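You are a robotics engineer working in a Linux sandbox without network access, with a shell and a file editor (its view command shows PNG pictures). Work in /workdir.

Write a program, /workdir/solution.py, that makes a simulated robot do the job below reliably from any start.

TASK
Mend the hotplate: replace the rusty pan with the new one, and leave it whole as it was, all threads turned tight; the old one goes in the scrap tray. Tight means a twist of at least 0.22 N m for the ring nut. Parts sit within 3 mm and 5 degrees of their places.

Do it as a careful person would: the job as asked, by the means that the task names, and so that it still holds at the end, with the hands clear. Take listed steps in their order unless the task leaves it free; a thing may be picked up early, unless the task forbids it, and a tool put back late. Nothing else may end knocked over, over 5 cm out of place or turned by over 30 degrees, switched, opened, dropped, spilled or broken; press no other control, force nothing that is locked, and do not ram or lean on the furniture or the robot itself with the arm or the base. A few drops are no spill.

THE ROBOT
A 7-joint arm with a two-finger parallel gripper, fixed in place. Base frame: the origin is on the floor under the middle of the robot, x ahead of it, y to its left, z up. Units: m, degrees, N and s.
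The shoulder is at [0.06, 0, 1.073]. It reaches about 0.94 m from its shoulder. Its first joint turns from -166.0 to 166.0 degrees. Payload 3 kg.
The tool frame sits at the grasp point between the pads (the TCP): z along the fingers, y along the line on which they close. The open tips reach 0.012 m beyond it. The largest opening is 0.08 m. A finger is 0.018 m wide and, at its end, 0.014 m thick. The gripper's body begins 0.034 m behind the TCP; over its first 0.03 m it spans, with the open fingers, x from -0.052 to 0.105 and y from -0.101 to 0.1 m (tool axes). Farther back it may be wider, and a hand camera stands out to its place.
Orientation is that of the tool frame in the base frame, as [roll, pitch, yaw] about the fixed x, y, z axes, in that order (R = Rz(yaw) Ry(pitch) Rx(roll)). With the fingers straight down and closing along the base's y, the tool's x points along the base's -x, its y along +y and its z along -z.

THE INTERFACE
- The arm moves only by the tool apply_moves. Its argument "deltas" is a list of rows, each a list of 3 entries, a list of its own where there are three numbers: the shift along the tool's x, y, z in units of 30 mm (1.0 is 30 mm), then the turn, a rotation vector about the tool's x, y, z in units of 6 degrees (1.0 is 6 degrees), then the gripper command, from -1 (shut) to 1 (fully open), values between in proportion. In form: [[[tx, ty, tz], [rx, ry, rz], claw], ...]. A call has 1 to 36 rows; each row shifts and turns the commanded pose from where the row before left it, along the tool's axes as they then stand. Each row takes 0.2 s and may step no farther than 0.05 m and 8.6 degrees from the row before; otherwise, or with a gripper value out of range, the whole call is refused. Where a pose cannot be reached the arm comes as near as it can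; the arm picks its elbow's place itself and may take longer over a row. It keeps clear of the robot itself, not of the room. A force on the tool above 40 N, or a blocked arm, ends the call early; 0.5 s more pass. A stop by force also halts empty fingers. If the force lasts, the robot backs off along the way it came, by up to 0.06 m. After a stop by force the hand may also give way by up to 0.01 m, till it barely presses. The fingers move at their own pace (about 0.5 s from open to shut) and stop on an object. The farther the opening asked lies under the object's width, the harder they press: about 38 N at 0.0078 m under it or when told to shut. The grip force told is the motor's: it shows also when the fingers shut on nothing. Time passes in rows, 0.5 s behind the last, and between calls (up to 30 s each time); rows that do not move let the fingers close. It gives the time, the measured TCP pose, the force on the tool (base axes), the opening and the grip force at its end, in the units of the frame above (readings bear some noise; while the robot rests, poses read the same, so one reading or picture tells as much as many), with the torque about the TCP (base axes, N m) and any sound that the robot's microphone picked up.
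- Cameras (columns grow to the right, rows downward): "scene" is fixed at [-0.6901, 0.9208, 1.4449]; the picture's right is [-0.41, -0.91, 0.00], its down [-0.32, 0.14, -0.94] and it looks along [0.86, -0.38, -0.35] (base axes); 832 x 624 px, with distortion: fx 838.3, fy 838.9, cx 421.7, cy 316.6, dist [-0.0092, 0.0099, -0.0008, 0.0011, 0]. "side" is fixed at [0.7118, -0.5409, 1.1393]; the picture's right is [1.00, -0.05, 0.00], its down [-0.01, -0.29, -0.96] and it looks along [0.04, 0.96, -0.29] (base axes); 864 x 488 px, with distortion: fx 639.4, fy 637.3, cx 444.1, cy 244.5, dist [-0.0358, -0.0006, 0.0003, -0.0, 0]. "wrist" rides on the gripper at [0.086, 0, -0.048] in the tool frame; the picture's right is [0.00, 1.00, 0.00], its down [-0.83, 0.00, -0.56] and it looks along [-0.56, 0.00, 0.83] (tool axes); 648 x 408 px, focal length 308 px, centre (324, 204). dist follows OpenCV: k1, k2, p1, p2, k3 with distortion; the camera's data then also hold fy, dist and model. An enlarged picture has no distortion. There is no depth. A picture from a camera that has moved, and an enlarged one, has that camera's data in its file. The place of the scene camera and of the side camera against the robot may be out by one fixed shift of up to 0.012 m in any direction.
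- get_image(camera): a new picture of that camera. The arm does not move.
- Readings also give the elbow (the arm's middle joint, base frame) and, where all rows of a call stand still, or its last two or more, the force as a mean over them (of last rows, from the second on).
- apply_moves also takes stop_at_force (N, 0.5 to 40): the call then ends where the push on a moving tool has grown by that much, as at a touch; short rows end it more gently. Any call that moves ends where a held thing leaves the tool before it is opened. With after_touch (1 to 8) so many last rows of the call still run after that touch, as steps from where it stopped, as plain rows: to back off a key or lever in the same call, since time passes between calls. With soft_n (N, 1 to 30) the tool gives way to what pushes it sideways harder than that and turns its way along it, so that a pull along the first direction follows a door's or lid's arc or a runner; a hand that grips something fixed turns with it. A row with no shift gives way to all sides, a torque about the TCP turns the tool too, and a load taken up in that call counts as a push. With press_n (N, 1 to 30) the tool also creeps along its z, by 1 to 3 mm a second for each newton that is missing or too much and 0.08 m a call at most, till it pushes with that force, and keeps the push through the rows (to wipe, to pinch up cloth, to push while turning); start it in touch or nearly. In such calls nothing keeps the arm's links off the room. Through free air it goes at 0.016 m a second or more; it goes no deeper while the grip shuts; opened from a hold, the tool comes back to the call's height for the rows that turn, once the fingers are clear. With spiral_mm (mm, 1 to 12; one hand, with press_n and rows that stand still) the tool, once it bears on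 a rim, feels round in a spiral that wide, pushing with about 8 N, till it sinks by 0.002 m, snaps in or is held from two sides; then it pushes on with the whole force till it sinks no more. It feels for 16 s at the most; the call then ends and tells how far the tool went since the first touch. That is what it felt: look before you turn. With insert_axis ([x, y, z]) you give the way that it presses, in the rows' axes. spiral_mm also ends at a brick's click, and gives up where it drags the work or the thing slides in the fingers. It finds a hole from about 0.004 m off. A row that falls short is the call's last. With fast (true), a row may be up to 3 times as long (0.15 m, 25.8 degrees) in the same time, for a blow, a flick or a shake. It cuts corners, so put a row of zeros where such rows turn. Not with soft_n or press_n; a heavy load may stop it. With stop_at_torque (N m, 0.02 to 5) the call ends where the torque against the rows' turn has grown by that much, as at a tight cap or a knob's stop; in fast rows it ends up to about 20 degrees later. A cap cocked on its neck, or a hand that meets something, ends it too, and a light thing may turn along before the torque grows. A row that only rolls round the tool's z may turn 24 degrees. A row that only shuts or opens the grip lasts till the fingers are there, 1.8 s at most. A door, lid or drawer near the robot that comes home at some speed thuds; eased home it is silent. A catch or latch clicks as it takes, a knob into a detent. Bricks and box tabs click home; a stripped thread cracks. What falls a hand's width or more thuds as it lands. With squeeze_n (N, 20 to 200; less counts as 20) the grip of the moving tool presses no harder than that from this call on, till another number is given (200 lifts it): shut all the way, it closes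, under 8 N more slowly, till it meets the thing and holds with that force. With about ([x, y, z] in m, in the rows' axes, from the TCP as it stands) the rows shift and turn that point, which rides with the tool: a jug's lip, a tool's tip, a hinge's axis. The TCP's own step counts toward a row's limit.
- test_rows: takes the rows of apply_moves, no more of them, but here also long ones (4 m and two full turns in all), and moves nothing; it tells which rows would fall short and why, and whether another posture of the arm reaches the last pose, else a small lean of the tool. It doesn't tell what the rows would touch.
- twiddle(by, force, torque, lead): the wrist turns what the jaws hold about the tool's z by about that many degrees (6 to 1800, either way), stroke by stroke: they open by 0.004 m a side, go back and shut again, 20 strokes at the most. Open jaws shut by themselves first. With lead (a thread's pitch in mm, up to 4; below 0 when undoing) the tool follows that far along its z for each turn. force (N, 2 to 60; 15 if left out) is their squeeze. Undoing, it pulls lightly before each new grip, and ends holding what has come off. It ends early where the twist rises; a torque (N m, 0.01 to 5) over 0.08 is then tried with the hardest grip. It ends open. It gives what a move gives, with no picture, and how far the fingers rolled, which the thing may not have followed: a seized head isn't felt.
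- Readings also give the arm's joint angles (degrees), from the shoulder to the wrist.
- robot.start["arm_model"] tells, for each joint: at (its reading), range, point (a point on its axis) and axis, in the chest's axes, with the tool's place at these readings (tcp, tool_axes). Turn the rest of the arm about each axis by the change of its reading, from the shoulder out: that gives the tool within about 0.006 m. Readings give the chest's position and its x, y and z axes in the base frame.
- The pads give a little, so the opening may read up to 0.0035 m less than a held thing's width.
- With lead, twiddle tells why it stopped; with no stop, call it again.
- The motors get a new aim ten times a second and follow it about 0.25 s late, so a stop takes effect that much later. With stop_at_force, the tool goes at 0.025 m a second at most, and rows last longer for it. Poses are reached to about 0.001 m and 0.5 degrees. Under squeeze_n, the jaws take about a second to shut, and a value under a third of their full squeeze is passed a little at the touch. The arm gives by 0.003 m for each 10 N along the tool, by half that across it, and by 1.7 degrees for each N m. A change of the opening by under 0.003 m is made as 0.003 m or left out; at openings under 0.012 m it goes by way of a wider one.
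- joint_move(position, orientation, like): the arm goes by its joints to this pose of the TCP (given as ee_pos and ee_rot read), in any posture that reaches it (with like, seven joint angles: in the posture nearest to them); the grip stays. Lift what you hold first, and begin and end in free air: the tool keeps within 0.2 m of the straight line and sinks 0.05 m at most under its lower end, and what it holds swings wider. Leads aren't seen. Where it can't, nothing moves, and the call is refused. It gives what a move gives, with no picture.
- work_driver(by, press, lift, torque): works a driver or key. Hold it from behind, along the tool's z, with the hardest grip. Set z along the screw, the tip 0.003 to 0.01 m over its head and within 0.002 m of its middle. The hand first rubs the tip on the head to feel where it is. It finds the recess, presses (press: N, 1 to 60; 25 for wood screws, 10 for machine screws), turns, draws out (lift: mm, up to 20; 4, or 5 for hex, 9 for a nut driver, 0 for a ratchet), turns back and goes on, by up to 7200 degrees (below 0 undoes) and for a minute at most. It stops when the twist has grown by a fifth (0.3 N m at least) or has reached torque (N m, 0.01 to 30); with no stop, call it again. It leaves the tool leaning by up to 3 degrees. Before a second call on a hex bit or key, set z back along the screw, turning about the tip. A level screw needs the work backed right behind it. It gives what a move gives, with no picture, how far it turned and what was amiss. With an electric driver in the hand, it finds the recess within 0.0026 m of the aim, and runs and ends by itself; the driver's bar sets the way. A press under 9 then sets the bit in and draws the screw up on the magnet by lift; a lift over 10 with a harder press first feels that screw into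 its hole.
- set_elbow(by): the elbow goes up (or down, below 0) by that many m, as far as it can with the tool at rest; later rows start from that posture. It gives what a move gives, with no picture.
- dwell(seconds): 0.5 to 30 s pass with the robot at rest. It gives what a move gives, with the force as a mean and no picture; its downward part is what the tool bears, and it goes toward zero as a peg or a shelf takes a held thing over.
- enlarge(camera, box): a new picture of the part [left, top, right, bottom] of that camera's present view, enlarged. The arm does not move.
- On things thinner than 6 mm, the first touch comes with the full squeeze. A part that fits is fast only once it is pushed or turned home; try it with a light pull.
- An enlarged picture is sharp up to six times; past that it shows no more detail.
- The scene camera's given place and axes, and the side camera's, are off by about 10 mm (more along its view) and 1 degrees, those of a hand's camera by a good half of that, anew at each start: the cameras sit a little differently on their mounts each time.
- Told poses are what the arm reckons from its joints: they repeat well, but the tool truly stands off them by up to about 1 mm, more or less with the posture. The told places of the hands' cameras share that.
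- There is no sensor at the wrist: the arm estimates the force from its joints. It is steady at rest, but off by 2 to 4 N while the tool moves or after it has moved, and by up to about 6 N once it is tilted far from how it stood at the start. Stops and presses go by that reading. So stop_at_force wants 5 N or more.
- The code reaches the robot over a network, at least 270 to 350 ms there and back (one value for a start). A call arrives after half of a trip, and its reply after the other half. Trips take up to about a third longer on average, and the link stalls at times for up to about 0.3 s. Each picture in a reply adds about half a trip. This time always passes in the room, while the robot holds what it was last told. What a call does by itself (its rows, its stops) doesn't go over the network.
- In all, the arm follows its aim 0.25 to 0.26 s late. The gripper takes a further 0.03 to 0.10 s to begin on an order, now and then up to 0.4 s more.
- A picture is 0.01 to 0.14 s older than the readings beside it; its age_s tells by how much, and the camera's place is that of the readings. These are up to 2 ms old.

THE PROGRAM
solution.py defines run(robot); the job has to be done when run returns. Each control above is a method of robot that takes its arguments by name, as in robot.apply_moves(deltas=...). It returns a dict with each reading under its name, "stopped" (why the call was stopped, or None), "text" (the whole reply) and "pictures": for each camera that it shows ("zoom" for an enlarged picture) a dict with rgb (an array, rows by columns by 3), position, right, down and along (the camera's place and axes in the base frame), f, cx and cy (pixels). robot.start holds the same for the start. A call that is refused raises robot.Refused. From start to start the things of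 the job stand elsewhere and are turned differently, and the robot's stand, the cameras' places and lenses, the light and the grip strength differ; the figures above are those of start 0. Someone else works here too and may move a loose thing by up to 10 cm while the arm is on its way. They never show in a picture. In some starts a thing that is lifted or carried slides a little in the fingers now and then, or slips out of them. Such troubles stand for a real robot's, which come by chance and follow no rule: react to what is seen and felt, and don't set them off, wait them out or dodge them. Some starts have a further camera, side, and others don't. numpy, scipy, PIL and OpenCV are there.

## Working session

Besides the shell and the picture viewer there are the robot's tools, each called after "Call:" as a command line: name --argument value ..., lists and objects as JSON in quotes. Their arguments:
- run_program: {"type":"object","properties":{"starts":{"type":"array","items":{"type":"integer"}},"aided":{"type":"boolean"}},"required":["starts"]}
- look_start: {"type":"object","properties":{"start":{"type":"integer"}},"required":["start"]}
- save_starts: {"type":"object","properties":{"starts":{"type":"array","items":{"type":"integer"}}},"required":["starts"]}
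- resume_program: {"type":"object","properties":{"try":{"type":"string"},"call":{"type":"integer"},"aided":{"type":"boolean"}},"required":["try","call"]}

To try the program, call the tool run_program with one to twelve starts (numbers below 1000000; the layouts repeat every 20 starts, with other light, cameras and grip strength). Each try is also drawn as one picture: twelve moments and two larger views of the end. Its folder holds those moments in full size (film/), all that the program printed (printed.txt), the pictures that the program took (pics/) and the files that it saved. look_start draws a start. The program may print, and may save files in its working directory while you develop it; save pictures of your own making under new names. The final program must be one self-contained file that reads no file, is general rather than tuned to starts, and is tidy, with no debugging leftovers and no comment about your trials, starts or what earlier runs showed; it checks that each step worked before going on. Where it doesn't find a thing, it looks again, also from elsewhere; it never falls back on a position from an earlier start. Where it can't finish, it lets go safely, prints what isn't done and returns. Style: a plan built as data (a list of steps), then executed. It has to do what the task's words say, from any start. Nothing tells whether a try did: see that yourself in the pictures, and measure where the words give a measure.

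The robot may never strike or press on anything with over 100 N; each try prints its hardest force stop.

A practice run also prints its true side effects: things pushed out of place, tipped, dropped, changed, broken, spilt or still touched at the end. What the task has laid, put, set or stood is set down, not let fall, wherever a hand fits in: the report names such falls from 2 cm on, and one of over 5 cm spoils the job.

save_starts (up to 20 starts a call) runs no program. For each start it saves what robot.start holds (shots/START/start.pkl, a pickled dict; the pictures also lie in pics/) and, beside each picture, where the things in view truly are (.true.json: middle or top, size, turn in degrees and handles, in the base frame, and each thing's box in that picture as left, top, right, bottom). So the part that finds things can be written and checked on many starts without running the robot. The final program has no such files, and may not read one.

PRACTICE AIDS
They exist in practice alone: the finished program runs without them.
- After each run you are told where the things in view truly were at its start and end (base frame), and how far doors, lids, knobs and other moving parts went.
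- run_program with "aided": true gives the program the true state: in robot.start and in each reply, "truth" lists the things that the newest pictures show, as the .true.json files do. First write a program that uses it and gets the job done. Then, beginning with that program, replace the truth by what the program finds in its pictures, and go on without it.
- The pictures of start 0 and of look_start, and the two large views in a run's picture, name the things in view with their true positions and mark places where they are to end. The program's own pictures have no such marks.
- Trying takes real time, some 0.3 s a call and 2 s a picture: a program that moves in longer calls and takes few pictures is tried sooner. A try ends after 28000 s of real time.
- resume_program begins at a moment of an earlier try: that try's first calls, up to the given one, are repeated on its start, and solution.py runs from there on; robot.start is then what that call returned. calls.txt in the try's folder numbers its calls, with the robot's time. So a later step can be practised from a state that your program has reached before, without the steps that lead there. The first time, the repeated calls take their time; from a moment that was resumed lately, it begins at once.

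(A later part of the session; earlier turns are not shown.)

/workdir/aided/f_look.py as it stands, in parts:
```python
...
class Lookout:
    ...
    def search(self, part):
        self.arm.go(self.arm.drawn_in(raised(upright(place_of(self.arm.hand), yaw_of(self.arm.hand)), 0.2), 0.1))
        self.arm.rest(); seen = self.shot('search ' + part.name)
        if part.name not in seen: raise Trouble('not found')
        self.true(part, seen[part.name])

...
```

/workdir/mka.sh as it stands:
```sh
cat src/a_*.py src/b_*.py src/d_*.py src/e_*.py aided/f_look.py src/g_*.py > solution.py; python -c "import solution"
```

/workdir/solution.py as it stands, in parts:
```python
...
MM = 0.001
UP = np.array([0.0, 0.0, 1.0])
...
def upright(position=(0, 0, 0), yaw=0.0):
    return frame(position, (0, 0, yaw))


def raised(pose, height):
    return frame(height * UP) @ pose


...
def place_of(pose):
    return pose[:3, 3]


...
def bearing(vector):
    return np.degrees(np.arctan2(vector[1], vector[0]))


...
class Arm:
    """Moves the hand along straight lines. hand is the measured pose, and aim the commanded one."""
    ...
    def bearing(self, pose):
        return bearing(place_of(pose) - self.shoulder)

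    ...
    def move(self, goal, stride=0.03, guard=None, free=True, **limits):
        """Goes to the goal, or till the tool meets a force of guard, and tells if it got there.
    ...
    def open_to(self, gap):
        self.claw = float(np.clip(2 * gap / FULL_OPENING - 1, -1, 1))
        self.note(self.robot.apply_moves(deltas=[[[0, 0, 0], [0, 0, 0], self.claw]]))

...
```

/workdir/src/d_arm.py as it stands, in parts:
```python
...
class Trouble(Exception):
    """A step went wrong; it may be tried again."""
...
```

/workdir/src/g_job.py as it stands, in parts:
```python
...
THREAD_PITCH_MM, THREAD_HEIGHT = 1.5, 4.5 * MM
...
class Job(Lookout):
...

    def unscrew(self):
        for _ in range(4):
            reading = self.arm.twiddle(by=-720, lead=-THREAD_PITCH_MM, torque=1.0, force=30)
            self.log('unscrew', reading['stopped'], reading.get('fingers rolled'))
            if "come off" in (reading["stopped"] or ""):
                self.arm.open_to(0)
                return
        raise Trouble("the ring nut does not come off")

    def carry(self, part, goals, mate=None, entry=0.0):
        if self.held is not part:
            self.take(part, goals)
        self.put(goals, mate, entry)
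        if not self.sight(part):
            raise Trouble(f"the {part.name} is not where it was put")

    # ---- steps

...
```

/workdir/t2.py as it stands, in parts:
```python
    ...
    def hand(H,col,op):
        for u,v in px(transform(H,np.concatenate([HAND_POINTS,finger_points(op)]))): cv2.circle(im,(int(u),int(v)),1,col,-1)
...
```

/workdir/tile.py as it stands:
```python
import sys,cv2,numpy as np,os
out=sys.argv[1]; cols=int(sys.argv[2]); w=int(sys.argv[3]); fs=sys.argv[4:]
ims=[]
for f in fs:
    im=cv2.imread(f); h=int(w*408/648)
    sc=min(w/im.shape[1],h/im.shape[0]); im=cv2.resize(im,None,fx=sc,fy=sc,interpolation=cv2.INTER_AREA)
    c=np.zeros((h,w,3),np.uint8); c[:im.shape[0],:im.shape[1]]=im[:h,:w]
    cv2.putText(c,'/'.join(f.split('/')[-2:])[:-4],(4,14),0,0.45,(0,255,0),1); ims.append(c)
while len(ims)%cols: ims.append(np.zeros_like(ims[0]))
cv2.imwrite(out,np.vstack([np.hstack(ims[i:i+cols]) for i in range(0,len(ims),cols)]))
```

View /tmp/a.png

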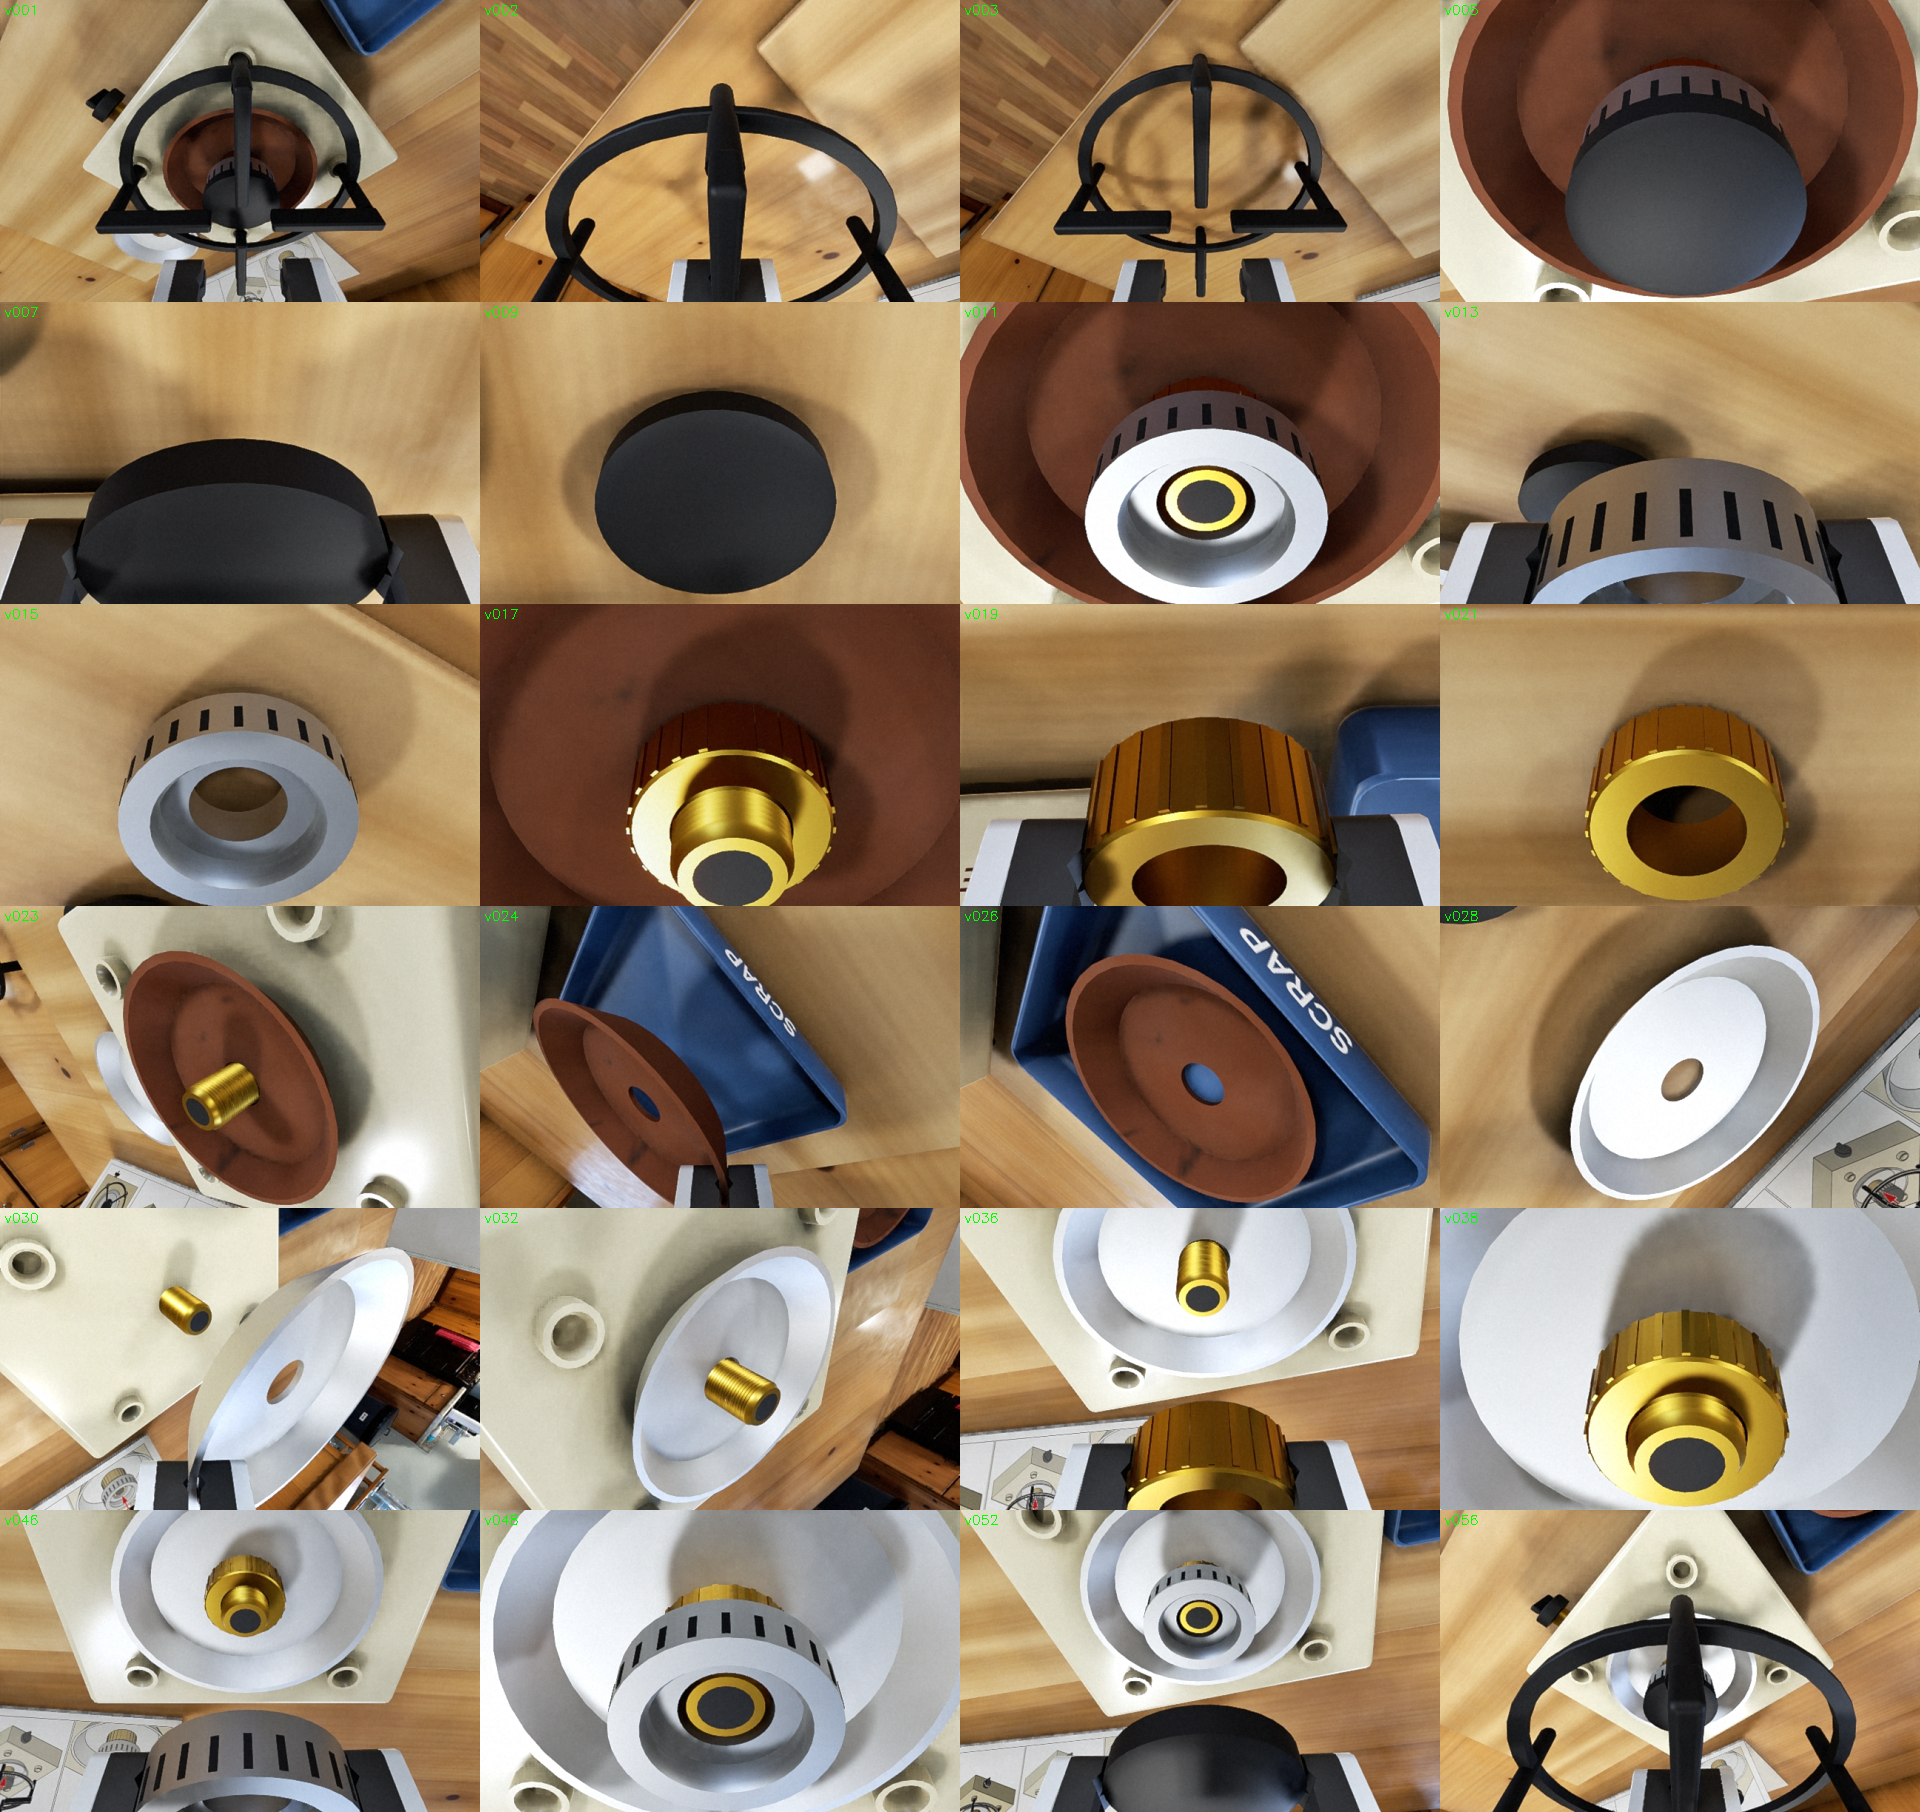

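```bash
cd /workdir && grep -B1 "tighten " runs/016_start4/log.txt | cut -c1-700 | tail -8; cat src/a_*.py src/d_*.py > solution.py; cat >> solution.py <<'E'
def run(robot):
    robot.start['arm_model']={'point':[[0.06,0,0]]*2}; arm=Arm(robot)
    arm.claw=2*0.05/0.08-1
    c=place_of(arm.hand).copy(); az=arm.bearing(arm.hand)
    def show(t): r=arm.r; print(t,np.round((place_of(arm.hand)-c)/MM,1),'aim',round((arm.aim[2,3]-c[2])/MM,1),r['ft_force'],r['moment'][2],r['finger_gap'],(r['stopped'] or '')[:20])
    note=arm.note
    def noted(r): arm.r=r; return note(r)
    arm.note=noted
    def truth():
        T={t['name']:t for t in robot.get_image(camera='wrist')['truth'] if 'centre' in t}
        print('   ',[(T[k]['centre'],T[k]['yaw'],T[k]['tilt']) for k in ('ring nut','hotplate') if k in T])
    z=0
    for k in range(9):
        arm.move(upright(c+z*UP,az-45),free=False); arm.open_to(0)
        z0=arm.hand[2,3]
        z+=0.75*MM
        arm.move(upright(c+(z+1*MM)*UP,az+135),free=False); show('turned')
        a=arm.aim
        ok=arm.move(raised(a,12*MM),stride=1*MM,guard=7,free=False); show(' pull %s'%ok)
        if k in (0,3,5) or ok: truth()
        if ok: break
        arm.move(upright(c+z*UP,az+135),free=False)
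        arm.open_to(0.05)
    arm.move(raised(arm.aim,25*MM),guard=12,free=False); show('up'); truth()
E
```

```text
434.5   shot v038 zoom ring nut
434.5 STEP tighten nut
--
     493.6 [0.6299, 0.3479, 0.83] [180.0, 0.5, -145.0] [-1.4, -0.9, -1.3] 0.0556 0.1 [21.1, 39.2, 11.4, 99.8, -10.8, 41.6, 3.0] ['fingers rolled: 720.0', 'strokes: 6']
493.6 tighten None 720.0
     529.9 [0.6293, 0.3467, 0.8283] [-180.0, 0.7, -108.1] [-0.8, -1.3, -2.3] 0.0556 0.1 [15.2, 40.2, 17.7, 99.8, -16.4, 42.0, -30.7] ['fingers rolled: 365.0', 'strokes: 5', 'stopped: the twist at the wrist rose to the torque asked for']
529.9 tighten the twist at the wrist rose to the torque asked for 365.0
```

Call:
resume_program --try "016_start0" --call 93 --aided true

```text
start 0: the program ran to its end; ended at 321 s after 59 calls; force stops 0; side effects: hob nut is still touched; picture: runs/020_start0/film.png
truly, at the start (base frame, m): hotplate middle [0.669, 0.31, 0.793], turned -49.0 degrees; new pan middle [0.817, 0.157, 0.756], turned -93.0 degrees; flame crown middle [0.67, 0.311, 0.839], turned -49.0 degrees; burner cap middle [0.67, 0.311, 0.85], turned -49.0 degrees; pot grate middle [0.67, 0.311, 0.844], turned -49.0 degrees; ring nut middle [0.67, 0.311, 0.821], turned -49.0 degrees; rusty pan middle [0.67, 0.311, 0.819], turned -49.0 degrees; scrap tray top [0.562, 0.497, 0.751], turned -48.0 degrees
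truly, at the end (base frame, m): hotplate middle [0.67, 0.31, 0.793], turned -49.0 degrees; new pan middle [0.817, 0.158, 0.756], turned -93.0 degrees; flame crown middle [0.47, 0.428, 0.757], turned -37.0 degrees; burner cap middle [0.829, 0.045, 0.755], turned -123.0 degrees; pot grate middle [0.425, 0.657, 0.769], turned 42.0 degrees; ring nut middle [0.667, 0.312, 0.864], turned 132.0 degrees; rusty pan middle [0.671, 0.311, 0.819], turned -49.0 degrees; scrap tray top [0.562, 0.498, 0.751], turned -48.0 degrees; maple pastry board middle [0.716, 0.34, 0.741], turned -48.0 degrees; scrap tray middle [0.562, 0.498, 0.759], turned -48.0 degrees; green cutting board middle [0.774, 0.406, 0.59], turned -45.0 degrees
turned [-1.5  0.1  0.8] aim 1.8 [-6.2, -0.1, 0.8] -0.13 0.0366 
 pull False [-1.5  0.1  0.8] aim 0.8 [-5.1, -1.1, 2.5] -0.12 0.0366 stopped in row 5: th
    [([0.67, 0.311, 0.822], 132.0, 0), ([0.669, 0.31, 0.793], -49.0, 0)]
turned [-3.1  0.6  1.8] aim 2.5 [-13.7, -0.7, 3.6] -0.22 0.0366 
 pull False [-2.6  0.5  1.8] aim 1.8 [2.8, 3.7, 1.0] -0.27 0.0366 stopped in row 8: th
turned [ 0.2 -0.2  2.1] aim 3.2 [-0.8, 0.3, -4.4] -0.17 0.0366 
 pull False [ 0.2 -0.2  2.1] aim 2.1 [-2.8, -0.9, -0.5] -0.18 0.0366 stopped in row 4: th
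turned [ 0.  -0.1  2.4] aim 4.0 [-0.8, -0.8, -2.7] -0.17 0.0366 
 pull False [ 0.  -0.1  2.4] aim 2.4 [-1.7, -1.4, 0.2] -0.17 0.0366 stopped in row 4: th
    [([0.671, 0.311, 0.824], -48.0, 0), ([0.67, 0.31, 0.793], -49.0, 0)]
turned [ 0.5 -0.3  2.8] aim 4.8 [3.3, -0.7, -2.6] -0.35 0.0366 
 pull False [ 0.5 -0.3  2.8] aim 2.8 [3.1, -1.1, -1.1] -0.34 0.0366 stopped in row 5: th
turned [ 0.9 -0.3  4.7] aim 5.5 [4.2, 0.1, -2.2] -0.07 0.0366 
 pull False [ 0.8 -0.3  4.7] aim 4.7 [1.9, -0.2, -1.2] -0.08 0.0366 stopped in row 5: th
    [([0.671, 0.311, 0.825], -48.0, 0), ([0.67, 0.31, 0.793], -49.0, 0)]
turned [ 0.6 -0.3  7.6] aim 6.2 [4.6, -2.5, -2.9] -0.07 0.0366 
 pull True [ 0.4 -0.3 17.8] aim 18.2 [8.1, -0.6, -3.9] -0.16 0.0366 
    [([0.67, 0.311, 0.838], 132.0, 0), ([0.67, 0.31, 0.793], -49.0, 0)]
up [-1.9  1.  44.4] aim 43.3 [0.7, 0.4, -2.0] -0.05 0.0366 
    [([0.667, 0.312, 0.864], 132.0, 0), ([0.67, 0.31, 0.793], -49.0, 0)]
```

```bash
cd /workdir && python - <<'E'
s=open('src/g_job.py').read()
a=s.index('    def unscrew(self):'); b=s.index('    def carry(')
s=s[:a]+'''    def unscrew(self):
        """Undoes the nut by half turns, with a light pull after each, and ends holding it."""
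        arm = self.arm
        axis, yaw = arm.aim, arm.bearing(arm.aim)
        for stroke in range(16):
            begin, end = (upright(place_of(axis) + (stroke + done) * THREAD_PITCH_MM / 2 * MM * UP, yaw + roll)
                          for done, roll in ((0, -45), (1, 135)))
            arm.move(begin, free=False)
            arm.open_to(0)
            arm.move(raised(end, MM), free=False)
            if arm.move(raised(end, 13 * MM), stride=MM, guard=7, free=False):
                return
            arm.move(end, free=False)
            arm.open_to(self.bench.nut.opening)
        raise Trouble("the ring nut does not come off")

'''+s[b:]
open('src/g_job.py','w').write(s)
E
sh mka.sh
```

```text
(no output)
```

Call:
run_program --starts '[1,2,3,5,6,8,9,10]' --aided true

```text
start 1: the program ran to its end; ended at 749 s after 377 calls; force stops 0; side effects: none; picture: runs/021_start1/film.png
truly, at the start (base frame, m): hotplate middle [0.536, 0.332, 0.793], turned -45.0 degrees; new pan middle [0.604, 0.136, 0.756], turned 141.0 degrees; flame crown middle [0.537, 0.333, 0.839], turned -45.0 degrees; burner cap middle [0.537, 0.333, 0.85], turned -45.0 degrees; pot grate middle [0.537, 0.333, 0.844], turned -45.0 degrees; ring nut middle [0.537, 0.333, 0.821], turned -45.0 degrees; rusty pan middle [0.537, 0.333, 0.819], turned -45.0 degrees; scrap tray top [0.352, 0.464, 0.751], turned -45.0 degrees
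truly, at the end (base frame, m): hotplate middle [0.536, 0.332, 0.793], turned -45.0 degrees; new pan middle [0.537, 0.333, 0.819], turned -166.0 degrees; flame crown middle [0.537, 0.333, 0.839], turned -45.0 degrees; burner cap middle [0.537, 0.333, 0.85], turned -45.0 degrees; pot grate middle [0.537, 0.333, 0.844], turned -45.0 degrees; ring nut middle [0.537, 0.333, 0.821], turned 1.0 degrees; rusty pan middle [0.352, 0.464, 0.76], turned -1.0 degrees; scrap tray top [0.352, 0.464, 0.751], turned -45.0 degrees; maple pastry board middle [0.514, 0.315, 0.741], turned -45.0 degrees; scrap tray middle [0.352, 0.464, 0.759], turned -45.0 degrees
set_aside cap the arm was stopped on its way
set_aside cap the burner cap slipped out
fit grate the pot grate did not come up with the fingers
fit grate the arm was stopped on its way
fit grate the pot grate slipped out

start 2: the program ran to its end; ended at 659 s after 331 calls; force stops 0; side effects: none; picture: runs/021_start2/film.png
truly, at the start (base frame, m): hotplate middle [0.569, 0.302, 0.793], turned -43.0 degrees; new pan middle [0.706, 0.136, 0.756], turned -43.0 degrees; flame crown middle [0.57, 0.303, 0.839], turned -43.0 degrees; burner cap middle [0.57, 0.303, 0.85], turned -43.0 degrees; pot grate middle [0.57, 0.303, 0.844], turned -43.0 degrees; ring nut middle [0.57, 0.303, 0.821], turned -43.0 degrees; rusty pan middle [0.57, 0.303, 0.819], turned -43.0 degrees; scrap tray top [0.427, 0.464, 0.751], turned -46.0 degrees
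truly, at the end (base frame, m): hotplate middle [0.568, 0.302, 0.793], turned -43.0 degrees; new pan middle [0.569, 0.303, 0.819], turned -133.0 degrees; flame crown middle [0.57, 0.303, 0.839], turned -43.0 degrees; burner cap middle [0.57, 0.304, 0.85], turned -43.0 degrees; pot grate middle [0.569, 0.303, 0.844], turned -43.0 degrees; ring nut middle [0.569, 0.303, 0.821], turned -6.0 degrees; rusty pan middle [0.428, 0.464, 0.76], turned 15.0 degrees; scrap tray top [0.427, 0.464, 0.751], turned -46.0 degrees; maple pastry board middle [0.587, 0.313, 0.741], turned -46.0 degrees; scrap tray middle [0.427, 0.464, 0.759], turned -46.0 degrees

start 3: the program ran to its end; ended at 675 s after 323 calls; force stops 0; side effects: none; picture: runs/021_start3/film.png
truly, at the start (base frame, m): hotplate middle [0.503, 0.362, 0.793], turned -52.0 degrees; new pan middle [0.675, 0.257, 0.756], turned -44.0 degrees; flame crown middle [0.504, 0.362, 0.839], turned -52.0 degrees; burner cap middle [0.504, 0.362, 0.85], turned -52.0 degrees; pot grate middle [0.504, 0.362, 0.844], turned -52.0 degrees; ring nut middle [0.504, 0.362, 0.821], turned -52.0 degrees; rusty pan middle [0.504, 0.362, 0.819], turned -52.0 degrees; maple pastry board middle [0.538, 0.396, 0.741], turned -44.0 degrees
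truly, at the end (base frame, m): hotplate middle [0.504, 0.361, 0.793], turned -51.0 degrees; new pan middle [0.504, 0.361, 0.819], turned -7.0 degrees; flame crown middle [0.505, 0.362, 0.839], turned -51.0 degrees; burner cap middle [0.505, 0.362, 0.85], turned -52.0 degrees; pot grate middle [0.505, 0.362, 0.844], turned -51.0 degrees; ring nut middle [0.505, 0.361, 0.821], turned -24.0 degrees; rusty pan middle [0.374, 0.543, 0.76], turned 1.0 degrees; scrap tray top [0.374, 0.542, 0.751], turned -44.0 degrees; maple pastry board middle [0.539, 0.396, 0.741], turned -44.0 degrees; scrap tray middle [0.374, 0.542, 0.759], turned -44.0 degrees

start 5: the program ran to its end; ended at 664 s after 330 calls; force stops 0; side effects: none; picture: runs/021_start5/film.png
truly, at the start (base frame, m): hotplate middle [0.656, 0.342, 0.793], turned -48.0 degrees; new pan middle [0.77, 0.177, 0.756], turned 130.0 degrees; flame crown middle [0.657, 0.343, 0.839], turned -48.0 degrees; burner cap middle [0.657, 0.343, 0.85], turned -48.0 degrees; pot grate middle [0.657, 0.343, 0.844], turned -48.0 degrees; ring nut middle [0.657, 0.343, 0.821], turned -48.0 degrees; rusty pan middle [0.657, 0.343, 0.819], turned -48.0 degrees; scrap tray top [0.528, 0.527, 0.751], turned -47.0 degrees
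truly, at the end (base frame, m): hotplate middle [0.655, 0.342, 0.793], turned -48.0 degrees; new pan middle [0.656, 0.344, 0.819], turned 178.0 degrees; flame crown middle [0.656, 0.343, 0.839], turned -48.0 degrees; burner cap middle [0.656, 0.343, 0.85], turned -48.0 degrees; pot grate middle [0.656, 0.343, 0.844], turned -48.0 degrees; ring nut middle [0.655, 0.343, 0.821], turned -25.0 degrees; rusty pan middle [0.528, 0.528, 0.76], turned -2.0 degrees; maple pastry board middle [0.686, 0.374, 0.741], turned -47.0 degrees; scrap tray middle [0.528, 0.527, 0.759], turned -47.0 degrees

start 6: the program ran to its end; ended at 735 s after 356 calls; force stops 0; side effects: none; picture: runs/021_start6/film.png
truly, at the start (base frame, m): hotplate middle [0.591, 0.336, 0.793], turned -42.0 degrees; new pan middle [0.828, 0.26, 0.756], turned -82.0 degrees; flame crown middle [0.592, 0.337, 0.839], turned -42.0 degrees; burner cap middle [0.592, 0.337, 0.85], turned -42.0 degrees; pot grate middle [0.592, 0.337, 0.844], turned -42.0 degrees; ring nut middle [0.592, 0.337, 0.821], turned -42.0 degrees; rusty pan middle [0.592, 0.337, 0.819], turned -42.0 degrees; scrap tray top [0.462, 0.503, 0.751], turned -46.0 degrees
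truly, at the end (base frame, m): hotplate middle [0.589, 0.337, 0.793], turned -42.0 degrees; new pan middle [0.591, 0.338, 0.819], turned -167.0 degrees; flame crown middle [0.59, 0.338, 0.839], turned -50.0 degrees; burner cap middle [0.591, 0.338, 0.85], turned -35.0 degrees; pot grate middle [0.59, 0.338, 0.844], turned -42.0 degrees; ring nut middle [0.59, 0.337, 0.821], turned -18.0 degrees; rusty pan middle [0.463, 0.504, 0.76], turned 15.0 degrees; scrap tray top [0.462, 0.504, 0.751], turned -46.0 degrees; maple pastry board middle [0.622, 0.352, 0.741], turned -46.0 degrees; scrap tray middle [0.462, 0.504, 0.759], turned -46.0 degrees
fit cap the arm was stopped on its way
fit cap the burner cap slipped out

start 8: the program ran to its end; ended at 727 s after 357 calls; force stops 0; side effects: none; picture: runs/021_start8/film.png
truly, at the start (base frame, m): hotplate middle [0.566, 0.281, 0.793], turned -50.0 degrees; new pan middle [0.791, 0.206, 0.756], turned 138.0 degrees; flame crown middle [0.567, 0.282, 0.839], turned -50.0 degrees; burner cap middle [0.567, 0.282, 0.85], turned -50.0 degrees; pot grate middle [0.567, 0.282, 0.844], turned -50.0 degrees; ring nut middle [0.567, 0.282, 0.821], turned -50.0 degrees; rusty pan middle [0.567, 0.282, 0.819], turned -50.0 degrees; scrap tray top [0.45, 0.469, 0.751], turned -47.0 degrees; scrap tray middle [0.45, 0.469, 0.759], turned -47.0 degrees; maple pastry board middle [0.608, 0.315, 0.741], turned -47.0 degrees
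truly, at the end (base frame, m): hotplate middle [0.566, 0.281, 0.793], turned -50.0 degrees; new pan middle [0.568, 0.281, 0.819], turned 160.0 degrees; flame crown middle [0.567, 0.281, 0.839], turned -55.0 degrees; burner cap middle [0.567, 0.281, 0.85], turned -50.0 degrees; pot grate middle [0.568, 0.281, 0.844], turned -50.0 degrees; ring nut middle [0.567, 0.282, 0.821], turned -28.0 degrees; rusty pan middle [0.45, 0.47, 0.76], turned -2.0 degrees; maple pastry board middle [0.608, 0.315, 0.741], turned -47.0 degrees; scrap tray middle [0.45, 0.469, 0.759], turned -47.0 degrees
fit new_pan the arm was stopped on its way
fit new_pan the new pan slipped out

start 9: the program ran to its end; ended at 685 s after 324 calls; force stops 0; side effects: none; picture: runs/021_start9/film.png
truly, at the start (base frame, m): hotplate middle [0.619, 0.46, 0.793], turned -40.0 degrees; new pan middle [0.783, 0.357, 0.756], turned -45.0 degrees; flame crown middle [0.619, 0.461, 0.839], turned -40.0 degrees; burner cap middle [0.619, 0.461, 0.85], turned -40.0 degrees; pot grate middle [0.619, 0.461, 0.844], turned -40.0 degrees; ring nut middle [0.619, 0.461, 0.821], turned -40.0 degrees; rusty pan middle [0.619, 0.461, 0.819], turned -40.0 degrees; scrap tray top [0.484, 0.645, 0.751], turned -45.0 degrees
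truly, at the end (base frame, m): hotplate middle [0.619, 0.46, 0.793], turned -40.0 degrees; new pan middle [0.619, 0.461, 0.819], turned -130.0 degrees; flame crown middle [0.62, 0.46, 0.839], turned -40.0 degrees; burner cap middle [0.62, 0.46, 0.85], turned -40.0 degrees; pot grate middle [0.619, 0.461, 0.844], turned -40.0 degrees; ring nut middle [0.619, 0.46, 0.821], turned -18.0 degrees; rusty pan middle [0.485, 0.645, 0.76], turned 0.0 degrees; scrap tray top [0.484, 0.645, 0.751], turned -45.0 degrees; maple pastry board middle [0.648, 0.498, 0.741], turned -45.0 degrees; scrap tray middle [0.484, 0.645, 0.759], turned -45.0 degrees

start 10: the program ran to its end; ended at 680 s after 337 calls; force stops 0; side effects: none; picture: runs/021_start10/film.png
truly, at the start (base frame, m): hotplate middle [0.627, 0.375, 0.793], turned -39.0 degrees; new pan middle [0.792, 0.269, 0.756], turned -44.0 degrees; flame crown middle [0.627, 0.376, 0.839], turned -39.0 degrees; burner cap middle [0.627, 0.376, 0.85], turned -39.0 degrees; pot grate middle [0.627, 0.376, 0.844], turned -39.0 degrees; ring nut middle [0.627, 0.376, 0.821], turned -39.0 degrees; rusty pan middle [0.627, 0.376, 0.819], turned -39.0 degrees; scrap tray top [0.491, 0.554, 0.751], turned -44.0 degrees
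truly, at the end (base frame, m): hotplate middle [0.625, 0.376, 0.793], turned -39.0 degrees; new pan middle [0.626, 0.377, 0.819], turned -26.0 degrees; flame crown middle [0.626, 0.377, 0.839], turned -40.0 degrees; burner cap middle [0.627, 0.377, 0.85], turned -39.0 degrees; pot grate middle [0.625, 0.377, 0.844], turned -39.0 degrees; ring nut middle [0.625, 0.376, 0.821], turned -16.0 degrees; rusty pan middle [0.491, 0.555, 0.76], turned 18.0 degrees; scrap tray top [0.492, 0.555, 0.751], turned -44.0 degrees; maple pastry board middle [0.656, 0.408, 0.741], turned -44.0 degrees; scrap tray middle [0.492, 0.555, 0.759], turned -44.0 degrees
```

```bash
cd /workdir; for s in 1 2 3 5 6 8 9 10; do echo "== $s"; grep -E "TROUBLE|thud|left the tool|held off|was off|moved" runs/021_start$s/log.txt | python -c "
import sys,re
for l in sys.stdin:
    if 'held off' in l:
        v=[float(x) for x in re.search(r'held off \[(.*?)\]',l).group(1).split()]
        t=float(re.search(r'tilt (\S+)',l).group(1)); e=float(re.search(r'expected (\S+)',l).group(1))
        if max(map(abs,v))<2.5 and abs(t-e)<3: continue
    if 'was off' in l:
        v=[float(x) for x in re.search(r'was off \[(.*?)\]',l).group(1).split()]
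        if max(map(abs,v))<3: continue
    if 'moved' in l:
        m=re.findall(r'\[(.*?)\]',l); a,b=[[float(x) for x in q.split(',')] for q in m[:2]]
        if abs(a[2]-b[2])>0.003: continue
    print(l.strip()[:260])
"; done
```

```text
== 1
60.1 [0.5364, 0.3329, 0.9441] [-179.6, 0.3, -150.1] [0.3, 0.4, -2.1] 0.0 27.0 [16.7, 15.3, 18.9, 119.4, -7.4, 46.1, 10.2] ['stopped in row 2: the held thing left the tool; the commanded pose is now the measured one']
60.1 TROUBLE the arm was stopped on its way
70.8 TROUBLE the burner cap slipped out
675.5 [0.7196, -0.0725, 0.8304] [-179.8, -0.1, 179.8] [-0.5, -0.7, -3.6] 0.0 30.4 [3.4, 38.7, -10.5, 100.3, 9.5, 41.9, -11.8] ['stopped in row 2: the held thing left the tool; the commanded pose is now the measured one']
679.6 TROUBLE the pot grate did not come up with the fingers
683.1   moved pot grate [0.755, -0.073, 0.769] [0.753, -0.07, 0.769] -46.0 0
683.1   true [0.753, -0.07, 0.769] -46.0 tilt 0 was off [-2.  3.  0.]
695.7 [0.5903, 0.1652, 0.9521] [-179.8, 0.2, 179.6] [0.2, -2.7, -0.4] 0.0 30.0 [21.3, 10.0, -4.1, 124.7, 0.7, 45.2, 17.3] ['heard: thud', 'stopped in row 9: the held thing left the tool; the commanded pose is now the measured one']
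695.7 TROUBLE the arm was stopped on its way
704.2 TROUBLE the pot grate slipped out
712.2   true [0.639, 0.107, 0.781] -50.0 tilt 0 was off [-114.  177.   12.]
== 2
== 3
== 5
== 6
81.6   moved new pan [0.828, 0.26, 0.756] [0.869, 0.214, 0.756] -81.0 0
380.1   true [0.869, 0.214, 0.756] -81.0 tilt 0 was off [ 41. -46.   0.]
632.1 [0.7105, 0.196, 0.9244] [179.7, 0.0, -43.0] [-0.1, -2.7, -3.1] 0.0 33.6 [-2.2, 34.0, 22.4, 95.0, -15.3, 54.4, -111.1] ['stopped in row 4: the held thing left the tool; the commanded pose is now the measured one']
632.1 TROUBLE the arm was stopped on its way
645.0 TROUBLE the burner cap slipped out
654.1   moved burner cap [0.712, 0.196, 0.755] [0.736, 0.225, 0.755] 62.0 0
654.1   true [0.736, 0.225, 0.755] 62.0 tilt 0 was off [24. 29.  0.]
681.3   held off [-0.5  0.2 -4.2] tilt 0 expected 0.1 yaw -35.0 -42
== 8
391.9 [0.7935, 0.1457, 0.9354] [158.0, -0.1, -176.9] [-1.4, 1.2, 0.0] 0.0 27.0 [-8.0, 45.5, 20.8, 75.6, 8.5, 59.8, -0.5] ['stopped in row 5: the held thing left the tool; the commanded pose is now the measured one']
391.9 TROUBLE the arm was stopped on its way
401.1 TROUBLE the new pan slipped out
407.9   moved new pan [0.791, 0.206, 0.756] [0.791, 0.209, 0.756] 138.0 0
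407.9   true [0.791, 0.209, 0.756] 138.0 tilt 0 was off [0. 3. 0.]
== 9
== 10
```

```bash
cd /workdir && python tile.py /tmp/a.png 2 960 runs/016_start4/v003.png runs/010_start0/c6.png runs/010_start0/fl.png runs/010_start0/fm.png; sed -n 55,90p runs/010_start0/solution.py
```

```text
        return s.zoom(name,cam,[max(0,u-h),max(0,v-h*.5),min(W,u+h),min(H,v+h*.5)])
def run(robot):
    a=A(robot); a.show=lambda t: print(t,a.last['stopped'],'reach' in a.last['text'],a.last['joint angles']) 
    T={t['name']:t for t in robot.start['truth']}
    c=np.array(T['ring nut']['centre'])*[1,1,0]; hy=T['hotplate']['yaw']
    S=np.array([0.06,0,0]); az=np.degrees(np.arctan2(a.p[1],a.p[0]-0.06))
    a.go(S+0.42*unit(az)+1.25*Z,az,(0,10,0)); a.pic('o0')
    psi=hy+90; back=unit(psi); right=unit(hy)
    a.go(c-0.25*back+1.22*Z,psi,(0,12,0)); a.pic('o1')
    a.go(c-0.25*back-0.33*right+1.18*Z,psi,(0,12,0)); a.pic('o2')
    k=0
    for dpsi,off,z,lean in [(0,0.04,1.02,(0,0,0)),(-80,0.01,0.98,(0,0,0)),(0,0.01,0.98,(0,0,0)),(80,0.01,0.98,(0,0,0)),(160,0.01,0.98,(0,0,0)),(90,0.05,0.98,(25,0,0)),(0,0.09,0.98,(0,-20,0)),(0,0.01,0.93,(0,0,0))]:
        a.go(c-off*back+z*Z,psi+dpsi,lean); a.pic('c%d'%k); k+=1
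    a.zoom('fl','wrist',[80,270,300,408]); a.zoom('fr','wrist',[348,270,568,408])
    a.grip(0.014); a.zoom('fm','wrist',[214,270,434,408])
```

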